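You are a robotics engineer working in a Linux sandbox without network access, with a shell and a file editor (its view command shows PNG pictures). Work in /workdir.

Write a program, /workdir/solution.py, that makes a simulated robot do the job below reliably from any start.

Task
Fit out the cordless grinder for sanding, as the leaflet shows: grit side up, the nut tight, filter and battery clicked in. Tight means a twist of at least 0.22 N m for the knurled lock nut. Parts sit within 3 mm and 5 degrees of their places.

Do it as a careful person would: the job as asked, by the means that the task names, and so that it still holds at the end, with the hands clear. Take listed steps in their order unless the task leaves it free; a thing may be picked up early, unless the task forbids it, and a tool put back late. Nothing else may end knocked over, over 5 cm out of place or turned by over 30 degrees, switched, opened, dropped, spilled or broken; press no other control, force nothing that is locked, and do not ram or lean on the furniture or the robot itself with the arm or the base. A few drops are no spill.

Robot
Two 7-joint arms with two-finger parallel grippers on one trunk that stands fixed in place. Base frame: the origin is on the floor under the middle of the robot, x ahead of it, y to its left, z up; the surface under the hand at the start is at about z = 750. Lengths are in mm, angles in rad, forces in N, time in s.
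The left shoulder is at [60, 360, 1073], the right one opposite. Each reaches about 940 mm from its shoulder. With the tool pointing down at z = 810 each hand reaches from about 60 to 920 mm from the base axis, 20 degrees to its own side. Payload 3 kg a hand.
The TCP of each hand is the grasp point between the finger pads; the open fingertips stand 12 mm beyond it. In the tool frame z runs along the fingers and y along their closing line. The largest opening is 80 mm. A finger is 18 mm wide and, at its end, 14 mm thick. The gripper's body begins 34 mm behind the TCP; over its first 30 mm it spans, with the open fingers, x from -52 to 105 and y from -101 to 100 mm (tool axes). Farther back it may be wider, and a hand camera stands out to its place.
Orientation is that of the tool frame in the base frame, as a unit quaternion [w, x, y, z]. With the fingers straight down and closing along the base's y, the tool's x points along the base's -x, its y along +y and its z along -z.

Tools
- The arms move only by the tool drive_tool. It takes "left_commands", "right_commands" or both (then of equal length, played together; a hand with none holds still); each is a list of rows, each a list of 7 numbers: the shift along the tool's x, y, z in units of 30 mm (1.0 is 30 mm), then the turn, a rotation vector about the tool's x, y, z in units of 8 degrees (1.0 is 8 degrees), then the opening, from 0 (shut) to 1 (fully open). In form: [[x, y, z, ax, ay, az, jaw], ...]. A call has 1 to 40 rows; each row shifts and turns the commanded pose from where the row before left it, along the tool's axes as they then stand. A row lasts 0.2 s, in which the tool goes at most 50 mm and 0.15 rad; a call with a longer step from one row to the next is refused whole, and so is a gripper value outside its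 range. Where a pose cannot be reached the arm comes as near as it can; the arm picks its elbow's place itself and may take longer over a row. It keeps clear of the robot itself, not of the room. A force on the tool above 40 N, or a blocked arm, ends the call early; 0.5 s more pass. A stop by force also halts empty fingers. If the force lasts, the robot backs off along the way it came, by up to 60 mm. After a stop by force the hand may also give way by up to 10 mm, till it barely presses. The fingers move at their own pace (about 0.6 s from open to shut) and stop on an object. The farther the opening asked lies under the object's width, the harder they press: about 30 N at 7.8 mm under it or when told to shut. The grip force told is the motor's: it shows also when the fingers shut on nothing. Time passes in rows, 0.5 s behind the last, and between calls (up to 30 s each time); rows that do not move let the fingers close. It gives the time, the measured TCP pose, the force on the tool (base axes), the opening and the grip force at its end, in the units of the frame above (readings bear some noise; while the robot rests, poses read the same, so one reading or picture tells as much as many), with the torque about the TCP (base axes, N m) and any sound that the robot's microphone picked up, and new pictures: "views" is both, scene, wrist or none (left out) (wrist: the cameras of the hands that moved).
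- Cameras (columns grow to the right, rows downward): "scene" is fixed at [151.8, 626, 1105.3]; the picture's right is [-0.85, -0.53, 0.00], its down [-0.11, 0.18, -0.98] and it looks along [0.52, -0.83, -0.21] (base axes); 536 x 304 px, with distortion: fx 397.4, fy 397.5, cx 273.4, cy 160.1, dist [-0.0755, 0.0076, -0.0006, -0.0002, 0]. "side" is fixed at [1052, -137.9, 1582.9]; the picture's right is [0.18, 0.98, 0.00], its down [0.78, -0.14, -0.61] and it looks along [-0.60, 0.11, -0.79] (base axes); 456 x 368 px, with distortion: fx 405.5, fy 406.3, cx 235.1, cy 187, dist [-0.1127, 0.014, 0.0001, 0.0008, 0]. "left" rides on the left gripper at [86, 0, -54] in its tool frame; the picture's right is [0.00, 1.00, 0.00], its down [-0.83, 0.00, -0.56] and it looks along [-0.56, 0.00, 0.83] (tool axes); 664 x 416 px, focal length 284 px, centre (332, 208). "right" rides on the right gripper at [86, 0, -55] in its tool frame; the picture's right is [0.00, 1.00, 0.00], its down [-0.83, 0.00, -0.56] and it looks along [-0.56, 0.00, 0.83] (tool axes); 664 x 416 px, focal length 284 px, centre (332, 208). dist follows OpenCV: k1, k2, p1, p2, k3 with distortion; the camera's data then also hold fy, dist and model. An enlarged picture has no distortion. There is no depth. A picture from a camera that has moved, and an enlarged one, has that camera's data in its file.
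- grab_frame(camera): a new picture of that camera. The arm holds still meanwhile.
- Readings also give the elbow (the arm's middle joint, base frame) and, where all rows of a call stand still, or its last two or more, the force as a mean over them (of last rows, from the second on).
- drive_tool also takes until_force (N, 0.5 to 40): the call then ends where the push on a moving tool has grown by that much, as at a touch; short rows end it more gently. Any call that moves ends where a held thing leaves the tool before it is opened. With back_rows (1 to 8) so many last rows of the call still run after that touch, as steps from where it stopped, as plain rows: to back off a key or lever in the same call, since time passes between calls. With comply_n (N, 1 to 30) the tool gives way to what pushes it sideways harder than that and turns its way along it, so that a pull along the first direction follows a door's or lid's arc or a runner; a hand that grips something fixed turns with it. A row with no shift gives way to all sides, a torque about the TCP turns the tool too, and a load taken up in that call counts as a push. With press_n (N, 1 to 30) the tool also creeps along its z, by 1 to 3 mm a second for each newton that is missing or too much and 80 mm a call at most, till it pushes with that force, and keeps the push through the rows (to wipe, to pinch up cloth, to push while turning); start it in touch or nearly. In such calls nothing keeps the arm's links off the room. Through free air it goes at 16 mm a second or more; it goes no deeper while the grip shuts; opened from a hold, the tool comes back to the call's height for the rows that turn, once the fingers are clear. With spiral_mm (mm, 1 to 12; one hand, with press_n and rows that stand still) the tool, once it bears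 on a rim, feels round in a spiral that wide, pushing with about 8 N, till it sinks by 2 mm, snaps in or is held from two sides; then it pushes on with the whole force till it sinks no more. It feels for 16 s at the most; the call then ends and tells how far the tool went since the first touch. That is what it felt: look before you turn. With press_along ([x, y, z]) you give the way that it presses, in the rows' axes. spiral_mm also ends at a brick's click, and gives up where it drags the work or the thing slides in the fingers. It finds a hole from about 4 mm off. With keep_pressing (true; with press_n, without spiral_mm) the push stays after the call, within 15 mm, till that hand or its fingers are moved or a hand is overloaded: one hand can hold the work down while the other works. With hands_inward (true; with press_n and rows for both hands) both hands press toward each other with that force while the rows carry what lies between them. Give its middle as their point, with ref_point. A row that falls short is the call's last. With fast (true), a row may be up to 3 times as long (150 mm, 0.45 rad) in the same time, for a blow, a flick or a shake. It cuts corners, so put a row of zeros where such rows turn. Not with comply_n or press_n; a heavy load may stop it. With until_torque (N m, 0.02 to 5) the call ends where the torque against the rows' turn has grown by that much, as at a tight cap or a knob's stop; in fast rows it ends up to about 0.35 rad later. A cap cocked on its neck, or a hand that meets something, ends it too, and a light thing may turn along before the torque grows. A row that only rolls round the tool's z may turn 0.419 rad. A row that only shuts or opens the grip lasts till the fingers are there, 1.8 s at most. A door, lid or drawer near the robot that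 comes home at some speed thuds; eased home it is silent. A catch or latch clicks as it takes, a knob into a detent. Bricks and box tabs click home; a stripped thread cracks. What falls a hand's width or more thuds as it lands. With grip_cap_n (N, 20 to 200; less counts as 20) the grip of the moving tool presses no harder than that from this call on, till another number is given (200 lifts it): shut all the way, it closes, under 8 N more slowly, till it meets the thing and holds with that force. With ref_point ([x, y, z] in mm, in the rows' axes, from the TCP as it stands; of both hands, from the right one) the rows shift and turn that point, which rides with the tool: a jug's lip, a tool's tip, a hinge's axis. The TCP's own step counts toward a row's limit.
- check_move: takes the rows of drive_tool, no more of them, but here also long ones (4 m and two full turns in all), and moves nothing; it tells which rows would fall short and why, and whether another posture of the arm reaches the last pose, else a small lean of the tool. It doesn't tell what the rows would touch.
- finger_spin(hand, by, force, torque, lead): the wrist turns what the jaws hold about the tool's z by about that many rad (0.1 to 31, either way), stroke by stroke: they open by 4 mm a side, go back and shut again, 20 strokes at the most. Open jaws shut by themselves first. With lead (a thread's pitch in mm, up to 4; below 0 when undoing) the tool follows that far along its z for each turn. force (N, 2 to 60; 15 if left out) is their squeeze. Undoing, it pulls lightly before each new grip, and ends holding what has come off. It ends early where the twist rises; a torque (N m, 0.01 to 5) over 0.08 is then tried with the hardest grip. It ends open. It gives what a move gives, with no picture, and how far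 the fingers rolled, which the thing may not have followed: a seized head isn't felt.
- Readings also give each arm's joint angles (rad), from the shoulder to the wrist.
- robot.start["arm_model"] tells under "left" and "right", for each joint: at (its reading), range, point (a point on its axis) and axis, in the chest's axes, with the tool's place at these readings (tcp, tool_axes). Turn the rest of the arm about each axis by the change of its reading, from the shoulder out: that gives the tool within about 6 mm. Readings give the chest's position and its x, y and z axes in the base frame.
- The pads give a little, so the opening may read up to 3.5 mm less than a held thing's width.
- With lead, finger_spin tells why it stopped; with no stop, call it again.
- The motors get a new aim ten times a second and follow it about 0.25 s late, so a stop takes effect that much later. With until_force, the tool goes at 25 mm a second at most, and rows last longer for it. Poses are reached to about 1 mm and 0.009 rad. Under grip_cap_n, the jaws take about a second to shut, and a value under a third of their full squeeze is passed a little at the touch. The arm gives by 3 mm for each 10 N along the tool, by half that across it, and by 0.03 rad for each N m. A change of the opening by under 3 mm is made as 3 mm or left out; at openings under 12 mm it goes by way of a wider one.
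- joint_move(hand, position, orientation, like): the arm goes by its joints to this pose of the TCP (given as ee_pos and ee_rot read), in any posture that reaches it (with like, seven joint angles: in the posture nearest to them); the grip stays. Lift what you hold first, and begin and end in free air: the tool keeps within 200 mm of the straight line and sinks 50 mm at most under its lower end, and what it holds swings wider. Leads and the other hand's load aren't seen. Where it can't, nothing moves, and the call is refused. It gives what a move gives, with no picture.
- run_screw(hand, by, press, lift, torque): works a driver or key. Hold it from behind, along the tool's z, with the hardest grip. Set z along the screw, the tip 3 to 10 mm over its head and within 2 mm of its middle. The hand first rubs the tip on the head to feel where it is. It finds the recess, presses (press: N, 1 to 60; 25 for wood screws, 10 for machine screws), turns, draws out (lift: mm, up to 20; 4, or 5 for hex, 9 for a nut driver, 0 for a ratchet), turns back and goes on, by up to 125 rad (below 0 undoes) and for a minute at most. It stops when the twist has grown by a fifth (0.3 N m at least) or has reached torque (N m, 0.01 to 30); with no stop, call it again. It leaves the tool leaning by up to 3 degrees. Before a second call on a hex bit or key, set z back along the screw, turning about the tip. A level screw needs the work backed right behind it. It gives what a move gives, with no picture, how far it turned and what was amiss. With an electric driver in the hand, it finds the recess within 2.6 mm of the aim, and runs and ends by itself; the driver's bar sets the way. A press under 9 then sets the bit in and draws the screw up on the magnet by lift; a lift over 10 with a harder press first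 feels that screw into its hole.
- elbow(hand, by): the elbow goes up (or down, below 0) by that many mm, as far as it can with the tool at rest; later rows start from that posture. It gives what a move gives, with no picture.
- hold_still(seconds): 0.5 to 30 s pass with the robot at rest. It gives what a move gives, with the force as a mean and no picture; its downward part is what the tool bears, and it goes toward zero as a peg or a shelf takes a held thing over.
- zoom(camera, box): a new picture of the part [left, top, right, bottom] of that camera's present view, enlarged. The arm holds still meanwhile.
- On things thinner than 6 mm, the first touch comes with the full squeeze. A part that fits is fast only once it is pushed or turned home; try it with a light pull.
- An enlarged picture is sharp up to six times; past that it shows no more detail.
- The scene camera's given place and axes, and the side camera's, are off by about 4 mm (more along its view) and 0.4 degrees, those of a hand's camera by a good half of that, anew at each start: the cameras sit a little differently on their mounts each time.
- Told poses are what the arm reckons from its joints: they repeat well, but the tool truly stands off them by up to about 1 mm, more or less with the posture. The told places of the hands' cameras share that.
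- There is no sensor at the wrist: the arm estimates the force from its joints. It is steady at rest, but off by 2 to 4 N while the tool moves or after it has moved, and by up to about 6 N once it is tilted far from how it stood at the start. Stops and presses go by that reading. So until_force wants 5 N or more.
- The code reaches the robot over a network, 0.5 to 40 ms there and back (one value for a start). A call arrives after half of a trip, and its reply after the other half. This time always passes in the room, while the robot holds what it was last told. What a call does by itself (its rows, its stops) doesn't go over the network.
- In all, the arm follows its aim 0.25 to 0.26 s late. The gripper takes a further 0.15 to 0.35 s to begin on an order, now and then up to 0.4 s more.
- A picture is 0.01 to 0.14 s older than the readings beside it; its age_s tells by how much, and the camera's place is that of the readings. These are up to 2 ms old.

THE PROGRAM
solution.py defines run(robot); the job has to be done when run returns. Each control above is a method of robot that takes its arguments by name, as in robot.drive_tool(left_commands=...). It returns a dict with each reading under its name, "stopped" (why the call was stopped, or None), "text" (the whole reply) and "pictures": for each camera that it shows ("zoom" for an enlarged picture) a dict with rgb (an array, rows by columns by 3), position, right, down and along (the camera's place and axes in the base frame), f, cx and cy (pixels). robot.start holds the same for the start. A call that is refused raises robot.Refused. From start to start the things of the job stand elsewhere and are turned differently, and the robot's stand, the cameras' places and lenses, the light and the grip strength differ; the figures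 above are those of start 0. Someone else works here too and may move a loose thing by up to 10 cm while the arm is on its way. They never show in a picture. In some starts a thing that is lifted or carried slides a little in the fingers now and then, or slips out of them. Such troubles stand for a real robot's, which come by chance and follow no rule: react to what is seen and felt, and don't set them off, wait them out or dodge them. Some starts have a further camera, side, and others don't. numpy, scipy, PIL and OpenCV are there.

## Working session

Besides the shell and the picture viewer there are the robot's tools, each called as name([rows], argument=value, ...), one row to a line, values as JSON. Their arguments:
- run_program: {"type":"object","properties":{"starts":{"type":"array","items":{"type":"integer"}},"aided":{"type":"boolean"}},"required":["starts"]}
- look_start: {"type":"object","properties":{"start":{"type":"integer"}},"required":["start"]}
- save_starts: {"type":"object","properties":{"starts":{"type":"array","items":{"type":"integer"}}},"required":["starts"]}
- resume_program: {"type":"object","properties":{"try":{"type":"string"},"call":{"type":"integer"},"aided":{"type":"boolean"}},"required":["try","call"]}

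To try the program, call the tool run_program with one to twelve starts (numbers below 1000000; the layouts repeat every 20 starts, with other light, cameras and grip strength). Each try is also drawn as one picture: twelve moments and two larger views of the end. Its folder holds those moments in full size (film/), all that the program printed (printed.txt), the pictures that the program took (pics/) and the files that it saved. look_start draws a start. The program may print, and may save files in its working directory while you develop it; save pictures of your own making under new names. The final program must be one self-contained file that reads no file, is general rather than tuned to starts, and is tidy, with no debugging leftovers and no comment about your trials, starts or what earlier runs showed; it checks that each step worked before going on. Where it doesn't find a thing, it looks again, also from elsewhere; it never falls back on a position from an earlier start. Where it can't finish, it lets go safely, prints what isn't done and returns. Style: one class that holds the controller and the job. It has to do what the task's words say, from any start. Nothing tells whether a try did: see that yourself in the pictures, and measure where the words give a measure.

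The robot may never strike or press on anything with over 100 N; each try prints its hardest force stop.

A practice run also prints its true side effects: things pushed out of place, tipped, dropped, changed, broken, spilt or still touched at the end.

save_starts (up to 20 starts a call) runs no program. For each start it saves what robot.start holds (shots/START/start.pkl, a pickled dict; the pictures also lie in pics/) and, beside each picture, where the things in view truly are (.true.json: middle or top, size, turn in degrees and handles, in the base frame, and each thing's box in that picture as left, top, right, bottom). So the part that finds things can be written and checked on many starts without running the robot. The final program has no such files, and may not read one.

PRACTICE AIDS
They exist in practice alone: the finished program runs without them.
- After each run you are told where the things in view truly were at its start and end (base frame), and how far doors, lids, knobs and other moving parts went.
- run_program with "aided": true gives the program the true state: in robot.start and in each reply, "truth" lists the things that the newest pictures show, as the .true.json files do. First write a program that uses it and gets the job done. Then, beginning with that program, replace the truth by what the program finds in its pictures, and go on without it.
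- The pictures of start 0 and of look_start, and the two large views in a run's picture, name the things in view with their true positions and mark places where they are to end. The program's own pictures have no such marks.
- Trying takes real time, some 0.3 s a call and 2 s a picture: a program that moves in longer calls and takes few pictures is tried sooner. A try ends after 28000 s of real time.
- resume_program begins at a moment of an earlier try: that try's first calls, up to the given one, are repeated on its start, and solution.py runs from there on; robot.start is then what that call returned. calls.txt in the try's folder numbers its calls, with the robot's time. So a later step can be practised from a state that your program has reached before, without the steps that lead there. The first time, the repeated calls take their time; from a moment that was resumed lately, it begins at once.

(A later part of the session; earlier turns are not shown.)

```bash
cd /workdir && cat dev/wrap.py dev/m_survey.py dev/m_all.py dev/m_one.py dev/m_chaos.py tools/core.py tools/ed.py; for s in 46 42 10 9 61 73; do echo == $s; grep -E "FOUND|PHANTOM|examine" runs/039_start$s/log.txt | cut -c1-200; done
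```

```text
# ======== dev only
import pickle as _pk, time as _time, traceback as _tb, zlib as _z
np.set_printoptions(precision=2, suppress=True, linewidth=170)
class Rec:
    def __init__(s,robot): s.r=robot; s.start=robot.start; s.Refused=robot.Refused; s.log=[]; s.truth={}; s.note(robot.start); s.t0=_time.time(); s.tcall=0; s.out=[]; s.states={}; s.job=None
    def note(s,r):
        for t in r.get('truth') or []: s.truth[t['name']]=t
    def __getattr__(s,n):
        def f(**k):
            t=_time.time()
            try: r=getattr(s.r,n)(**k)
            except s.Refused as e: s.log.append((n,k,str(e))); s.say('REFUSED',n,str(e)[:200]); raise
            s.tcall+=_time.time()-t
            s.log.append((n,k,r)); s.note(r)
            return r
        return f
    def say(s,*a): s.out.append('[%d] '%(len(s.log)+BASE)+' '.join(str(x) for x in a))
    def save(s):
        if 'replay' in vars(s.r): print('\n'.join(s.out)); return
        def slim(r):
            if isinstance(r,str): return r
            r=dict(r); r['pictures']={c:{k:v for k,v in p.items() if k!='rgb'} for c,p in (r.get('pictures') or {}).items()}; return r
        _pk.dump((slim(s.start),[(n,k,slim(r)) for n,k,r in s.log]),open('rec.pkl','wb'))
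        if s.job: snap(s,s.job); _pk.dump(s.states,open('states.pkl','wb'))
        s.say('real %.0f s, in calls %.0f'%(_time.time()-s.t0,s.tcall))
        open('log.txt','w').write('\n'.join(s.out)+'\n')
TN={'guard':'disc guard','flange':'brass inner flange','backing pad':'rubber backing pad','fibre disc':'red fibre disc','lock nut':'knurled lock nut','filter':'orange dust filter','battery':'battery pack'}
def cmp(rb,part,f):
    t=rb.truth.get(TN[part.name])
    if f is None: return 'None'
    c=apply(f.pose,part.middle); fw=-f.pose[:3,1]
    return '%s merit %.2f at %s yaw %.1f tilt %.1f'%(part.name,f.merit,c,np.degrees(np.arctan2(fw[1],fw[0])),angle(f.pose[:3,2],Z))+(' | err %s true yaw %s tilt %s'%(c-t['centre'],t['yaw'],t['tilt']) if t else '')
def run(robot):
    rb=Rec(robot)
    try: main(rb)
    except Exception: print(_tb.format_exc()[-100:]); rb.say('TRACE',[(f.name,f.lineno) for f in _tb.extract_tb(__import__('sys').exc_info()[2]) if f.name!='g'],_tb.format_exc().splitlines()[-1])
    finally: rb.save()
def short(v):
    if isinstance(v,np.ndarray) and v.shape==(4,4): return '<%s %s>'%(v[:3,3].round(1),rotvec(v).round(1))
    if hasattr(v,'name') and hasattr(v,'solids'): return v.name
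    if hasattr(v,'rgb'): return 'view'
    if callable(v): return ''
    if hasattr(v,'roll'): return '{%s %s d%d w%.0f r%d %s}'%(v.hand,short(v.grip.pose),v.depth,v.grip.width,v.roll,short(v.target))
    if isinstance(v,Record): return '{'+' '.join('%s=%s'%(k,short(x)) for k,x in vars(v).items())+'}'
    if isinstance(v,(list,tuple)): return '['+','.join(short(x) for x in v[:4])+']'
    if isinstance(v,float): return '%.2f'%v
    return str(v)
QUIET='attempt call tool_of rows drive go grip things obstacles body_room finger_room room_at in_reach routes picture awkwardness choose_grip spare_places carrying held_place use park off_post off_rest nudge height_over leads_on plan_watch follow_route mishap effort shows grounds loose_parts neighbours is_on_post levelled take_stock'.split()
def snap(rb,j):
    d={k:v for k,v in vars(j).items() if k!='robot' and not callable(v)}
    d['reading']={k:v for k,v in j.reading.items() if k.startswith(('left','right'))}
    if j.held: d['held']=Record(**{**vars(j.held),'part':j.held.part.name})
    rb.states[len(rb.log)+BASE]=_z.compress(_pk.dumps(d))
def traced(rb):
    rb.start={'pictures':{},**rb.start}; j=GrinderJob(rb); depth=[0]; rb.job=j
    if STATE:
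        d=_pk.loads(_z.decompress(bytes.fromhex(STATE))); vars(j).update(d); j.reading.update(rb.start); rb.start=dict(j.reading)
        j.lost.update({p.name:apply(inverse(j.kit),j.tool[:3,3]) for p in PARTS if p.name not in j.places and p.name not in j.lost and not (j.held and j.held.part==p.name)})
        if j.held: j.held.part=[p for p in PARTS if p.name==j.held.part][0]; j.hand=j.held.hand
    def wrap(n,f):
        def g(*a,**k):
            t=_time.time(); i=len(rb.out); rb.say(' '*depth[0]+n,*map(short,a)); depth[0]+=1; k0=j.kit; c0=len(rb.log)
            try: r=f(*a,**k)
            except RuntimeError as e: rb.out[i]+=' !! '+str(e).split('; the comm')[0][-50:]; raise
            finally: depth[0]-=1
            x=''
            if n in('sight_kit','sight_spindle'): p=apply(inverse(k0)@j.tool,30*Z); x='moved %s kit %s s%.2f n%d'%(apply(j.kit,p)-apply(k0,p),short(j.kit),FIT[0].support,FIT[0].count)
            if n=='sight_held': x='in hand %s at %s m%.2f'%(short(j.held.pose),short(j.held_place()),LAST[0].merit)
            if n=='settle': x='%d calls, at %s'%(len(rb.log)-c0,short(j.held_place()))
            if n=='travel': x='%d calls room %.0f j %s'%(len(rb.log)-c0,j.room_at(a[0]),np.round(j.reading[j.hand+'_joint angles'],1))
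            if n in('search','inspect'): x=short(j.places.get(a[0].name))
            if n=='sight': x='%s %s m%.2f n%d'%(r,short(j.places[a[0].name]),BEST[0].merit,BEST[0].count)
            elif r is not None and not x: x=short(r)
            rb.out[i]+=' -> '+x+(' (%.0fs)'%(_time.time()-t) if _time.time()-t>4 else '')
            return r
        return g
    for n,f in vars(GrinderJob).items():
        if callable(f) and n[0]!='_' and n not in QUIET: setattr(j,n,wrap(n,getattr(j,n)))
    c=j.call
    def call(control,**k):
        snap(rb,j); r=c(control,**k); h=j.hand
        if control in('grab_frame','zoom'): return r
        if control=='check_move':
            if 'fall short' in r['text']: rb.say(' '*depth[0]+'CHECK',r['text'][:230].replace('\n',' ').replace('(1 is at the shoulder)','').replace('another posture of the arm reaches the last pose','AP').replace('hand would fall short',''))
            return r
        o={a:b for a,b in k.items() if 'commands' not in a}; F=np.array(r[h+'_force'])
        extra={a:b for a,b in r.items() if not a.startswith(('left','right','chest')) and not a.startswith('stopped') and a not in('clock','text','pictures','truth','stops so far')}
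        if o or r['stopped'] or extra or np.abs(F).max()>6 or abs(r[h+'_opening']-OP.get(h,0))>.5:
            rb.say(' '*depth[0]+'*',control if control!='drive_tool' else h,o or '',apply(inverse(j.kit if j.kit is not None else np.eye(4)),j.tool[:3,3]).round(1),'F',F,'o',r[h+'_opening'],extra or '',(r['stopped'] or '').replace('the force on the tool changed by as much as was asked','TOUCH').split('; the commanded')[0])
        OP[h]=r[h+'_opening']
        return r
    j.call=call
    return j
LAST=[None]; OP={}; FIT=[None]
_fit=fit
def fit(*a,**k):
    FIT[0]=_fit(*a,**k); return FIT[0]
_rate=rate
def rate(*a):
    LAST[0]=_rate(*a); return LAST[0]
BEST=[None]
def _keep(f):
    def g(*a,**k):
        BEST[0]=f(*a,**k); return BEST[0]
    return g
best_pose=_keep(best_pose); polish=_keep(polish)
LEN={'guard':450,'flange':300,'backing pad':520,'fibre disc':480,'lock nut':280,'filter':380,'battery':220}
def chaos(rb,j,odds,seed=0):
    """practice: let parts fall on the way"""
    rng=np.random.default_rng([seed,int(np.sum(rb.start['pictures']['scene']['rgb'])) if rb.start.get('pictures',{}).get('scene') else 0])
    left={n:rng.uniform(0,LEN[n]) for n in odds if rng.random()<odds[n]}; on=[0]; tr,dr=j.travel,j.drive
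    def travel(g):
        on[0]=1
        try: tr(g)
        finally: on[0]=0
    def drive(*poses,**k):
        n=j.held.part.name if j.loaded and on[0] else None
        if n in left:
            way=[j.tool]+subdivide([j.tool,*poses],20,7)
            for i in range(1,len(way)):
                left[n]-=gap(way[i-1],way[i])[0]
                if left[n]<0:
                    del left[n]; dr(*way[1:i+1],**k); rb.say('DROP',n,short(j.held_place()))
                    snap(rb,j); rb.drive_tool(**{j.hand+'_commands':[[0]*6+[1]]*8})
                    if n=='guard': return j.drive(frame(40*Z)@j.tool)
                    return j.grip(0)
        return dr(*poses,**k)
    j.travel,j.drive=travel,drive
    return left
def main(rb):
    j=traced(rb); j.set_up(); j.survey()
    for p in PARTS:
        if p.name in j.places: rb.say('FOUND',cmp(rb,p,Record(pose=j.kit@j.places[p.name],merit=0)))
    keep=dict(j.places)
    for spot in (-40,420,0),(-150,-100,0):
        v=j.look_at(np.array(spot,float))
        for p in NUT,FLANGE:
            if spot[1]>0 or p is FLANGE:
                j.places['x']=j.places.pop(p.name); j.lost[p.name]=np.array(spot,float)+(0,60,0)
                th=j.things; j.things=lambda but=None: th(but)+[(Record(solids=[box(25,25,25)]),j.kit@keep[p.name])]
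                del j.places['x']; j.search(p,v); j.things=th
                if p.name in j.places: rb.say('PHANTOM',p.name,short(j.places[p.name]))
                j.places[p.name]=keep[p.name]; j.lost={}
def main(rb):
    traced(rb).run()
def main(rb):
    j=traced(rb); part=[p for p in PARTS if p.name not in j.fitted][0]
    step=dict(zip([p.name for p in PARTS],(j.fit_guard, j.slide_on, j.lay_on, j.lay_on, j.screw_on, j.click_in, j.click_in)))[part.name]
    global ATTEMPTS; ATTEMPTS=3
    j.recover(part.by_rim)
    if not j.held: j.find(part)
    j.attempt(j.install,part,step)
def main(rb):
    j=traced(rb); rb.say('CHAOS',chaos(rb,j,ODDS,SEED)); j.run()
import glob,pickle,sys,json,time
for _f in sorted(glob.glob('/workdir/src/*.py')): exec(compile(open(_f).read(),_f,'exec'))
np.set_printoptions(precision=2, suppress=True, linewidth=170)
def rpose(r,h):
    q=r[h+'_ee_rot']; return frame(r[h+'_ee_pos'],Rotation.from_quat([*q[1:],q[0]]).as_matrix())
def load(f,mount=None):
    p=pickle.load(open(f,'rb')); r=p['read']
    h=min(('left','right'),key=lambda h:np.linalg.norm(np.array(r[h+'_ee_pos'])-p['position']))
    v=make_view(p,rpose(r,h),r[h+'_opening'],np.eye(4),np.eye(4) if mount is None else mount[h]); v.hand=h; v.name=f; v.truth=p.get('truth'); v.pic=p
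    return v
def draw(v,things,others=(),sc=1,gain=1.4):
    im=(255*(v.rgb[:,:,::-1]/255)**(1/gain)).astype(np.uint8); im=cv2.resize(im,None,fx=sc,fy=sc,interpolation=cv2.INTER_CUBIC)
    for i,(s,p) in enumerate(things):
        P,A,rim=visible_edges(s,p,v,[t for j,t in enumerate(things) if j!=i]+list(others))
        for q,r in zip(project(v,P)[0],rim): cv2.circle(im,tuple(np.round(((q+.5)*sc-.5)*8).astype(int)),6,(0,0,255) if r else (255,255,0),-1,cv2.LINE_AA,3)
    return im[::-1,::-1].copy()
def mont(ims,cols,out='/tmp/m.png'):
    H=max(i.shape[0] for i in ims);W=max(i.shape[1] for i in ims)
    M=np.zeros((-(-len(ims)//cols)*H,cols*W,3),np.uint8)
    for k,i in enumerate(ims): M[k//cols*H:k//cols*H+i.shape[0],k%cols*W:k%cols*W+i.shape[1]]=i
    cv2.imwrite(out,M)

import os
sys.path.insert(0,'/workdir/tools')
from truth import truth
TN={'guard':'disc guard','flange':'brass inner flange','backing pad':'rubber backing pad','fibre disc':'red fibre disc','lock nut':'knurled lock nut','filter':'orange dust filter','battery':'battery pack'}
def run_pics(d):
    """pictures of a run, with readings if there is a record"""
    fs=[f for f in sorted(glob.glob(d+'/pics/*.png'),key=lambda f:int(os.path.basename(f).split('_')[0])) if not os.path.basename(f).startswith('000')]
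    out=[]
    if os.path.exists(d+'/rec.pkl'):
        st,log=pickle.load(open(d+'/rec.pkl','rb')); read=dict(st); base=min(pickle.load(open(d+'/states.pkl','rb'))) if os.path.exists(d+'/states.pkl') else 0; i=len(fs)-sum(len(r['pictures']) for n,k,r in log if not isinstance(r,str))
        for c,(n,k,r) in enumerate(log):
            if isinstance(r,str): continue
            read.update(r)
            for cam,p in r['pictures'].items():
                h=k['camera']; out.append(Record(file=fs[i],p=p,hand=h,tool=rpose(read,h),opening=read[h+'_opening'],call=c+1+base,zoom=cam=='zoom',truth={t['name']:t for t in r.get('truth') or []})); i+=1
    else:
        h=None
        for f in fs:
            p=json.load(open(f[:-4]+'.json')); c=f[:-4].split('_')[-1]; h=h if c=='zoom' else c
            cam=frame(p['position'],np.column_stack([p[k] for k in('right','down','along')]))
            out.append(Record(file=f,p=p,hand=h,tool=cam@inverse(CAMERA),opening=79.9,call=0,zoom=c=='zoom',truth={}))
    return out
def pview(q,cams=None):
    p=dict(q.p); p['rgb']=cv2.imread(q.file)[:,:,::-1]
    v=make_view(p,q.tool,q.opening,**(cams[q.hand] if cams else {})); v.name=q.file; return v
def run_setup(d):
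    P=run_pics(d); c=d+'/setup.pkl'
    if not os.path.exists(c):
        cams={}
        for h in('left','right'):
            v=pview([q for q in P if q.hand==h][0]); cams[h]=dict(mount=find_mount(v)[0],white=white_of(v))
        kit=find_kit([pview([q for q in P if q.hand==h][0],cams) for h in cams]).pose
        pickle.dump((cams,kit),open(c,'wb'))
    return (P,*pickle.load(open(c,'rb')))
def fixed(kit): return [(KIT,kit),(LEAFLET,kit@LEAFLET_POSE),(PAD,kit@frame(PAD_POST)),(DISC,kit@frame(DISC_POST))]
import zlib
def state(d,c):
    return Record(**pickle.loads(zlib.decompress(pickle.load(open(d+'/states.pkl','rb'))[c])))
def sh(v): return '<%s %s>'%(v[:3,3].round(2),rotvec(v).round(1))
def gv(d,name):
    q=[q for q in run_pics(d) if name in q.file][0]; S=pickle.load(open(d+'/states.pkl','rb')); s=state(d,q.call)
    return pview(q,s.cameras),s
def job_at(d,c):
    class R: start={'pictures':{}}
    j=GrinderJob(R); vars(j).update(vars(state(d,c)))
    if j.held: j.held.part=[p for p in PARTS if p.name==j.held.part][0]
    return j
def cv_(d,c):
    q=[q for q in run_pics(d) if q.call==c][0]; return pview(q,state(d,c).cameras)
def sub(f,a,b,n=1):
    f='/workdir/'+f; s=open(f).read(); assert a in s,(f,a); open(f,'w').write(s.replace(a,b,n))
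def method(name,text,f='src/e_job.py'):
    """replace a method or function (up to the next def or rule at the same indent)"""
    import re
    f='/workdir/'+f; s=open(f).read()
    m=re.search(r'^( *)def %s\('%name,s,re.M); assert m,name; ind=m.group(1)
    e=re.compile(r'\n\n+(?=%s\S)'%(' {0,%d}'%len(ind))).search(s,m.end())
    open(f,'w').write(s[:m.start()]+text.strip('\n')+(s[e.start():] if e else '\n\n\n') if text.strip() else s[:m.start()]+s[e.end():])
== 46
[12]   examine guard <[104.4 421.6 -12.7] [-11.6   9.1  84.4]> -> {part=guard place=<[104.3 421.9 -13.9] [-12.9   8.2  84.2]> merit=0.96} (14s)
[13]   examine battery <[-22.8 204.6 108.9] [126.  127.3   0.3]> -> {part=battery place=<[-16.2 197.6 102.6] [ 68.5 -73.3  72.5]> merit=0.68} (18s)
[14]   examine battery <[-17.4 195.7 101.7] [ 70.4 -69.   69.6]> -> {part=battery place=<[-16.  196.2 101. ] [ 68.7 -72.1  71.9]> merit=0.67} (12s)
[15]   examine battery <[ 58.5 411.4  28.5] [ 35.8  84.6 -35.8]> -> {part=battery place=<[ 57.5 411.6  28.8] [ 34.7  85.  -34.9]> merit=0.45} (10s)
[16]   examine battery <[-15.6 153.3 100.3] [-70.6  67.7  69.4]> -> {part=battery place=<[-16.6 144.9 104.8] [-73.3  68.8  63.2]> merit=0.71} (15s)
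[17]   examine battery <[ -1.2 415.8  17.1] [  6.9 -97.7  -5.6]> -> {part=battery place=<[  2.8 418.5  15.6] [  10.7 -109.6  -10.2]> merit=0.67} (7s)
< truncated lines 244-392 >
...ine lock nut <[ 23.9 560.9  -0.4] [76.  57.5 57.5]> -> {part=lock nut place=<[ 25.9 572.7  -0.6] [74.8 58.8 59.4]> merit=0.60}
[77]   examine lock nut <[-40.3 558.1  -0.7] [68.5 70.6 70.5]> -> {part=lock nut place=<[-28.8 571.6  -0.6] [68.6 69.4 70. ]> merit=0.80}
[81]  examine lock nut <[-23.8 223.2  71.9] [69.6 69.5 69.1]> -> {part=lock nut place=<[-20.8 209.6  88. ] [ 12.4 121.7 120.5]> merit=0.54}
[91]   examine lock nut <[ 31.8 -78.    5.9] [-0.1 -0.2 -4.8]> -> {part=lock nut place=<[ 31.  -77.8   5.9] [ 0.  -0.1  0. ]> merit=0.89} (5s)
[92] FOUND guard merit 0.00 at [662.27 295.99 783.32] yaw -179.3 tilt 0.4 | err [-0.73 -0.01 -1.68] true yaw -180.0 tilt 0
[92] FOUND flange merit 0.00 at [442.5  -11.42 754.08] yaw -89.7 tilt 9.0 | err [-0.5  -1.42  0.08] true yaw 172.0 tilt 0
[92] FOUND backing pad merit 0.00 at [714.81  99.17 802.51] yaw -89.8 tilt 0.4 | err [-0.19 -0.83 -0.49] true yaw -90.0 tilt 0
[92] FOUND fibre disc merit 0.00 at [715.44 -35.31 803.8 ] yaw -93.3 tilt 0.7 | err [ 0.44 -0.31 -1.2 ] true yaw -90.0 tilt 0
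[92] FOUND lock nut merit 0.00 at [ 635.94 -158.7   773.62] yaw -90.0 tilt 0.1 | err [-0.06 -0.7  -0.38] true yaw 147.0 tilt 0
[92] FOUND filter merit 0.00 at [ 710.43 -185.77  791.63] yaw -89.8 tilt 1.1 | err [ 0.43 -0.77 -0.37] true yaw -90.0 tilt 0
[92] FOUND battery merit 0.00 at [564.04 268.81 790.95] yaw 34.6 tilt 90.5 | err [-0.96 -0.19 -1.05] true yaw -141.0 tilt 90
[97]  examine lock nut <[-39.  499.6  -0.7] [89.7  6.7  6.8]> -> {part=lock nut place=<[-54.5 498.9  -1.3] [90.3 -2.4 -4.3]> merit=0.93} (5s)
[98]  examine lock nut <[-39.  499.6  -0.7] [89.7  6.7  6.8]> -> {part=lock nut place=<[-53.7 498.6  -0.7] [91.1  9.5  9.5]> merit=0.94}
[99]  examine lock nut <[ 67.2 504.5  -0.6] [89.8 -2.5 -2.6]> -> {part=lock nut place=<[ 56.3 504.2  -0.4] [90.1 -0.3 -0.3]> merit=0.92}
[100]  examine lock nut <[ 97.2 505.8  -0.5] [90.1 -1.7 -1.7]> -> {part=lock nut place=<[ 95.7 505.8  -0.6] [90.3 -2.6 -2.6]> merit=0.93} (6s)
[101]  examine lock nut <[ 89.4 505.4  -0.6] [89.7  4.   4.1]> -> {part=lock nut place=<[ 81.1 505.   -0.3] [89.3 -1.  -1. ]> merit=0.91}
[102]  examine lock nut <[  6.2 221.   72.3] [51.6 92.2 91.4]> -> {part=lock nut place=<[ 11.8 223.2  67. ] [59.8 89.  82.9]> merit=0.68}
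[103]  examine lock nut <[-138.6  170.2   -0.4] [69.  70.6 70. ]> -> {part=lock nut place=<[-136.6  160.4   -0.5] [69.9 69.6 68.8]> merit=0.77} (4s)
[104]  examine lock nut <[-136.2  298.6   17.4] [69.4 69.4 69.2]> -> {part=lock nut place=<[-137.5  336.6   -0.4] [  0.9 -93.5   1. ]> merit=0.65}
[105]  examine lock nut <[ -5.3 152.2  87.2] [89.9  5.9  5.9]> -> {part=lock nut place=<[ -6.8 137.9  87.3] [90.4  0.4  0.4]> merit=0.58}
[106]  examine flange <[-208.   376.9   -2.9] [70.6 67.4 67.3]> -> {part=flange place=<[-201.8  381.7   -3.2] [84.  66.  54.3]> merit=0.35}
[107]  examine flange <[-205.9  305.8   -3.2] [74.3 60.9 60.8]> -> {part=flange place=<[-210.2  301.2   -3.3] [81.6 75.4 60.2]> merit=0.65}
[111]  examine flange <[   8.4 -215.3   -2.5] [79.5 -3.  -3.7]> -> {part=flange place=<[   7.3 -215.1   -2.4] [71.1 -0.6  0.2]> merit=0.67} (4s)
[112]  examine flange <[  38.5 -214.9   -2.4] [70.1  0.4  0.6]> -> {part=flange place=<[  30.  -215.1   -2.4] [71.1 -0.1 -0.4]> merit=0.64}
== 61
[12]   examine guard <[ 62.5 449.8 -10.2] [ -13.3    2.1 -117.2]> -> {part=guard place=<[ 64.6 451.7 -11.1] [ -15.9    5.1 -116.3]> merit=0.94} (11s)
[13]   examine battery <[-32.3 416.8  14.6] [-109.    20.7  -26.4]> -> {part=battery place=<[-32.7 416.6  15.2] [-104.8   20.8  -25.8]> merit=0.94} (17s)
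[14]   examine lock nut <[ 10.2 221.5  77.3] [53.  89.8 90.1]> -> {part=lock nut place=<[ 10.4 218.6  71.9] [56.4 91.1 84.4]> merit=0.80} (15s)
[15]   examine lock nut <[ -0.4 159.9  87.8] [89.8  0.5  0.5]> -> {part=lock nut place=<[ -1.5 172.3  90.9] [89.4 -2.4  3.3]> merit=0.74}
[16]   examine lock nut <[  6.9 119.6  89.3] [70.3 67.4 67.6]> -> {part=lock nut place=<[  3.7 118.1  90. ] [79.1 64.8 58. ]> merit=0.65}
[17]   examine lock nut <[ 10.2 221.5  77.3] [53.  89.8 90.1]> -> {part=lock nut place=<[ 10.1 218.8  72.9] [57.2 90.6 84.5]> merit=0.83} (6s)
[18]   examine lock nut <[-34.4 502.   -0.8] [90.2 -2.6 -2.5]> -> {part=lock nut place=<[-44.8 495.4  -0.5] [110.1   1.4   2.9]> merit=0.95}
[19]   examine lock nut <[ 39.7 501.1  -0.8] [90.5  1.2  1.2]> -> {part=lock nut place=<[ 33.5 500.4  -0.6] [98.  -1.  -0.5]> merit=0.91} (4s)
[20]   examine lock nut <[-26.6 563.   -0.7] [76.1 58.  57.7]> -> {part=lock nut place=<[-12.8 570.6  -0.8] [74.3 59.3 60.1]> merit=0.75} (6s)
[21]   examine lock nut <[-28.7 555.7  -0.7] [76.3 58.4 57.8]> -> {part=lock nut place=<[-24.9 572.2  -0.6] [70.8 61.8 64.5]> merit=0.77}
[22]   examine lock nut <[ 70.1 506.1  -0.5] [89.1 15.5 15.4]> -> {part=lock nut place=<[ 71.6 493.6  -0.5] [76.6 56.8 56.7]> merit=0.77}
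[23]   examine flange <[ 89.5 355.7  22.5] [89.6 -1.9 -1.9]> -> {part=flange place=<[ 92.8 356.5  22.5] [88.7  0.1  0.1]> merit=0.44} (4s)
[29]   examine filter <[ 104.7 -105.5   -0. ] [-0.1  0.4  0.5]> -> {part=filter place=<[ 104.9 -105.7   -0.4] [-0.1  0.   0.1]> merit=0.96} (5s)
[30]   examine lock nut <[-124.3 -220.1    9.5] [70.8 67.2 67. ]> -> {part=lock nut place=<[-112.7 -228.3   -0.3] [70.5 66.7 67.1]> merit=0.96} (6s)
[31]   examine lock nut <[ 86.5 -43.2   6.3] [ 0.1 -0.1 -0. ]> -> {part=lock nut place=<[ 86.5 -43.5   5.9] [0.1 0.1 0. ]> merit=0.89}
[32]   examine flange <[-156.7 -130.6  -13.6] [-0.   0.2 -5.9]> -> {part=flange place=<[-156.6 -130.6  -13.5] [-0.2  0.3  0.1]> merit=0.96}
[33] FOUND guard merit 0.00 at [686.41 265.56 769.79] yaw 152.3 tilt 14.1 | err [-1.59  1.56 -0.21] true yaw 152.0 tilt 14
[33] FOUND flange merit 0.00 at [ 447.78 -310.47  754.15] yaw -89.8 tilt 0.5 | err [-1.22 -0.47  0.15] true yaw 130.0 tilt 0
[33] FOUND backing pad merit 0.00 at [714.08   0.38 802.15] yaw -89.9 tilt 0.2 | err [-0.92  0.38 -0.85] true yaw -90.0 tilt 0
[33] FOUND fibre disc merit 0.00 at [ 713.98 -135.01  803.65] yaw -90.3 tilt 0.0 | err [-1.02 -0.01 -1.35] true yaw -90.0 tilt 0
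[33] FOUND lock nut merit 0.00 at [ 690.81 -223.19  772.91] yaw -89.9 tilt 0.4 | err [-1.19 -0.19 -1.09] true yaw 76.0 tilt 0
[33] FOUND filter merit 0.00 at [ 709.36 -285.28  791.  ] yaw -89.8 tilt 0.2 | err [-0.64 -0.28 -2.  ] true yaw -90.0 tilt 0
[33] FOUND battery merit 0.00 at [571.06 237.72 785.79] yaw 85.5 tilt 105.5 | err [-0.94  0.72 -1.21] true yaw 90.0 tilt 105
[39]  examine lock nut <[-38.9 499.6  -0.7] [89.8  8.4  8.4]> -> {part=lock nut place=<[-49.5 497.9  -0.5] [89.9  0.6  0.6]> merit=0.91} (8s)
[40]  examine lock nut <[-46.8 499.4  -0.5] [89.6  1.3  1.4]> -> {part=lock nut place=<[-53.7 499.   -0.6] [90.4  0.6  0.6]> merit=0.93}
[41]  examine lock nut <[ 13.5 412.5  10.3] [31.  62.   6.1]> -> {part=lock nut place=<[ 28.2 402.4  34.4] [ 13.4 119.5 121.5]> merit=0.77}
[42]  examine lock nut <[  5.8 221.8  72.3] [52.3 91.7 90.8]> -> {part=lock nut place=<[ 19.6 225.7  72.2] [48.8 94.4 94.4]> merit=0.71} (5s)
[43]  examine lock nut <[ 49.  503.2  -0.5] [90.2  1.1  1.1]> -> {part=lock nut place=<[ 62.3 505.2  -0.4] [90.7  0.1  0.1]> merit=0.90}
[44]  examine lock nut <[ 84.4 505.7  -0.4] [89.9  8.9  8.9]> -> {part=lock nut place=<[ 78.8 505.2  -0.6] [90.1  9.6  9.6]> merit=0.92}
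[45]  examine lock nut <[ 84.4 505.7  -0.4] [89.9  8.9  8.9]> -> {part=lock nut place=<[ 78.8 505.2  -0.6] [90.1  9.7  9.7]> merit=0.94} (7s)
[46]  examine lock nut <[-137.3  212.9    0.1] [ -1.6 -80.7  -1.8]> -> {part=lock nut place=<[-135.4  217.5   17.1] [69.6 69.3 69. ]> merit=0.82}
[47]  examine lock nut <[-14.8 185.6  89.4] [89.9  0.2  0.2]> -> {part=lock nut place=<[ -7.9 171.6  89.2] [90.  -1.2 -1.2]> merit=0.65}
[48]  examine flange <[-199.2  234.9   -3.1] [67.2 72.8 72.4]> -> {part=flange place=<[-210.1  231.3   -2.7] [83.4 82.8 61.8]> merit=0.69} (5s)
[49]  examine flange <[-207.2  376.8   -3.1] [69.2 69.8 69.5]> -> {part=flange place=<[-207.7  376.4   -3. ] [76.1 77.  65.6]> merit=0.57}
[50]  examine flange <[-204.4  310.8   -3.1] [69.3 69.8 69.4]> -> {part=flange place=<[-209.4  301.    -3. ] [82.8 74.  60.6]> merit=0.60}
[56]  examine flange <[-15.7 -48.4  67.3] [89.7  5.4  5.4]> -> {part=flange place=<[  2.8 -54.3  57.8] [89.3  9.6  9.6]> merit=0.41} (6s)
== 73
[12]   examine guard <[105.  309.8  -0.5] [-0.   0.6 -0. ]> -> {part=guard place=<[105.3 309.2  -0.6] [-0.3  0.2 -0. ]> merit=0.96} (17s)
[13]   examine battery <[-39.6 330.   37.9] [-0.   0.2 -0.4]> -> {part=battery place=<[-39.9 329.3  37.3] [-0.   0.4 -0.1]> merit=0.96} (20s)
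[14]   examine lock nut <[ 10.4 222.   72. ] [53.2 89.7 89.9]> -> {part=lock nut place=<[ 10.6 218.2  72.2] [55.5 91.4 83.2]> merit=0.85} (13s)
[15]   examine lock nut <[ -0.2 165.9  87.3] [89.8  0.9  0.9]> -> {part=lock nut place=<[ -0.6 171.   89.3] [89.5  6.   5.9]> merit=0.73}
[16]   examine lock nut <[-39.  499.7  -0.6] [ 10.2 122.5 122.1]> -> {part=lock nut place=<[-24.9 496.1  -0.2] [98.9 -3.6 -2.7]> merit=0.92} (4s)
[17]   examine lock nut <[ 10.4 221.8  77.2] [53.3 89.6 89.8]> -> {part=lock nut place=<[ 10.2 221.3  77.5] [51.8 90.8 91.4]> merit=0.81} (7s)
[18]   examine lock nut <[-26.6 563.3  -0.6] [74.2 60.8 61. ]> -> {part=lock nut place=<[-13.3 569.   -0.7] [74.3 59.7 60.3]> merit=0.72}
[19]   examine lock nut <[ 39.  503.2  -0.4] [ 14.  120.  120.4]> -> {part=lock nut place=<[ 35.7 500.6  -0.6] [104.3  -2.8  -3.8]> merit=0.94}
[20]   examine lock nut <[-36.5 517.8  -0.7] [74.9 59.6 59.6]> -> {part=lock nut place=<[-29.6 501.6  -1.2] [104.3  26.3  17.8]> merit=0.78} (5s)
[21]   examine lock nut <[-66.1 492.   -0.4] [90.1  4.2  4.2]> -> {part=lock nut place=<[-52.2 496.2  -0.8] [101.4   1.3   1.3]> merit=0.94}
[22]   examine lock nut <[100.1 569.1  -0.6] [  9.8 122.4 122.6]> -> {part=lock nut place=<[109.9 572.4  -0.6] [84.3 37.3 37.3]> merit=0.68}
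[30]   examine filter <[ 104.3 -105.1    0.1] [0.  0.3 0.4]> -> {part=filter place=<[ 105.  -104.9   -0.3] [0.3 0.  0.3]> merit=0.95} (6s)
[31]   examine lock nut <[-123.9 -219.6    9.5] [70.8 67.  66.9]> -> {part=lock nut place=<[-112.4 -227.4   -0.7] [70.6 66.6 66.9]> merit=0.96} (5s)
[32]   examine lock nut <[-5.4 29.9 87.3] [-59.2   0.1  -0.1]> -> {part=lock nut place=<[  2.1  16.6 102.4] [-49.7  29.3   4.1]> merit=0.72}
[33]   examine lock nut <[  75.9 -214.2    0.5] [69.8 -0.3 -0.4]> -> {part=lock nut place=<[  73.2 -211.     0.3] [80.2  2.3  2.7]> merit=0.63}
[34]   examine lock nut <[-140.3 -261.8   -0.4] [71.4 66.6 66.2]> -> {part=lock nut place=<[-128.  -270.9   -0.4] [69.4 67.4 68.4]> merit=0.8044855} (6s)
[35]   examine lock nut <[-110.1 -266.9   -0.6] [69.6 68.4 68.6]> -> {part=lock nut place=<[-114.7 -266.2   -0.4] [70.4 66.4 67. ]> merit=0.92}
[36]   examine lock nut <[-134.4  -45.    17.2] [69.7 71.5 69.6]> -> {part=lock nut place=<[-135.3  -41.    18.2] [74.3 74.9 67.4]> merit=0.79}
[37]   examine lock nut <[ -94.3 -231.2   -0.5] [68.8 69.9 70. ]> -> {part=lock nut place=<[-100.3 -227.5   -0.6] [69.9 66.4 67.5]> merit=0.78} (6s)
[38]   examine lock nut <[  72.6 -214.3    0.3] [69.7 -0.  -0. ]> -> {part=lock nut place=<[  74.5 -210.5    0.6] [70.  0.  0.]> merit=0.63}
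[39]   examine lock nut <[ -5.4 147.4  87.7] [89.9 -0.2 -0.2]> -> {part=lock nut place=<[ -2.9 131.   90.7] [ 20.8 116.6 116. ]> merit=0.72}
[40]   examine flange <[-167.4  -95.3  -13.6] [-0.   0.1 -4. ]> -> {part=flange place=<[-167.3  -95.1  -13.5] [-0.1  0.3  0.1]> merit=0.94} (4s)
[48]   examine lock nut <[ -9.9 173.7  90.5] [ 13.7 120.7 120.1]> -> {part=lock nut place=<[-10.6 163.6  89. ] [90.5 -3.8 -3.1]> merit=0.77} (6s)
[49]   examine lock nut <[-141.7 -206.1   -0.5] [69.1 70.  69.7]> -> {part=lock nut place=<[-129.9 -219.2    9.4] [61.  60.  73.8]> merit=0.89598495}
[50]   examine lock nut <[-10.5 128.5  89.8] [ 14.9 120.4 119.3]> -> {part=lock nut place=<[ -5.1 132.6  90.1] [91.2 -0.1 -0. ]> merit=0.78}
[51]   examine lock nut <[ 49.3 181.2  47.7] [ 2.  50.3 -4.1]> -> {part=lock nut place=<[ 35.6 174.5  63.6] [-0.5 53.6 -0.4]> merit=0.91} (6s)
[52]   examine lock nut <[-55.8 497.7  -0.7] [90.   4.7  4.6]> -> {part=lock nut place=<[-53.9 497.5  -0.6] [90.  -2.  -1.9]> merit=0.82}
[53] FOUND guard merit 0.00 at [708.96 247.52 784.63] yaw -89.8 tilt 0.2 | err [-1.04  0.52 -0.37] true yaw -90.0 tilt 0
[53] FOUND flange merit 0.00 at [ 437.39 -174.58  753.46] yaw -89.7 tilt 1.2 | err [-0.61  0.42 -0.54] true yaw 7.0 tilt 0
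[53] FOUND backing pad merit 0.00 at [713.64 101.78 803.09] yaw -89.2 tilt 0.4 | err [-1.36  1.78  0.09] true yaw -90.0 tilt 0
[53] FOUND fibre disc merit 0.00 at [715.06 -33.31 803.83] yaw -89.1 tilt 0.8 | err [ 0.06  1.69 -1.17] true yaw -90.0 tilt 0
[53] FOUND lock nut merit 0.00 at [548.98 418.87 768.4 ] yaw 83.1 tilt 90.2 | err [-71.02 580.87  -5.6 ] true yaw -69.0 tilt 0
[53] FOUND filter merit 0.00 at [ 710.13 -183.2   791.22] yaw -89.5 tilt 0.5 | err [ 0.13  1.8  -0.78] true yaw -90.0 tilt 0
[53] FOUND battery merit 0.00 at [563.39 248.93 805.96] yaw -90.5 tilt 0.4 | err [-1.61  1.93 -0.04] true yaw -90.0 tilt 0
[58]  examine lock nut <[ 45.3 503.1  -0.5] [89.9  3.7  3.7]> -> {part=lock nut place=<[ 35.6 502.9  -0.1] [89.3 -1.4 -1.5]> merit=0.95} (5s)
[59]  examine lock nut <[ -6.8 499.8  -0.7] [90.7  1.8  1.7]> -> {part=lock nut place=<[-20.3 501.4  -0.6] [  2.4 122.2 128.7]> merit=0.96}
[60]  examine lock nut <[ 67.1 504.5  -0.6] [89.9 -1.9 -1.9]> -> {part=lock nut place=<[ 53.3 504.8  -1.1] [90.5  0.7  0.7]> merit=0.93}
[61]  examine lock nut <[101.7 505.5  -0.4] [90.4  1.5  1.5]> -> {part=lock nut place=<[ 87.6 505.7  -0.6] [  8.2 122.8 124.1]> merit=0.93} (4s)
[62]  examine lock nut <[-136.   309.6   17.2] [69.9 69.3 68.7]> -> {part=lock nut place=<[-138.5  325.5   13.7] [63.7 76.3 77.1]> merit=0.67}
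[63]  examine lock nut <[-22.2 565.2  -0.7] [83.9 39.1 38.9]> -> {part=lock nut place=<[-18.9 580.3  -0.4] [74.9 64.7 62.9]> merit=0.75}
[64]  examine lock nut <[-14.8 183.9  89.6] [90.1  0.3  0.3]> -> {part=lock nut place=<[-15.4 184.9  90.2] [91.7  0.6  0.5]> merit=0.69} (6s)
[65]  examine lock nut <[ -3.1 158.1  87.3] [90.  -2.1 -2.1]> -> {part=lock nut place=<[  1.3 158.3  78.5] [ 0.1  0.  -0. ]> merit=0.63}
[66]  examine lock nut <[ 19.7 226.   72. ] [48.8 94.6 94.3]> -> {part=lock nut place=<[  6.  224.5  67.6] [48.5 94.7 93.6]> merit=0.86}
[67]  examine flange <[-206.1  297.6   -2.8] [72.6 62.7 63.3]> -> {part=flange place=<[-205.5  283.1   -3.2] [60.3 71.2 78.5]> merit=0.48}
[68]  examine flange <[-208.5  377.1   -2.9] [67.3 71.4 72.1]> -> {part=flange place=<[-207.3  377.2   -2.8] [78.8 79.6 62.1]> merit=0.56}
[69]  examine flange <[-210.2  368.9   -2.9] [68.2 71.3 71. ]> -> {part=flange place=<[-206.9  370.6   -3.1] [72.  91.2 71.2]> merit=0.53}
[74]  examine flange <[-25.1 -49.2  65.7] [89.8 11.6 11.6]> -> {part=flange place=<[-38.5 -43.2  51.7] [89.3 13.2 13.2]> merit=0.31} (4s)
[75]  examine flange <[  42.4 -214.2   -2.3] [69.9  0.4  0.6]> -> {part=flange place=<[  30.7 -215.2   -2.3] [70.2 -0.4 -0.3]> merit=0.68}
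```

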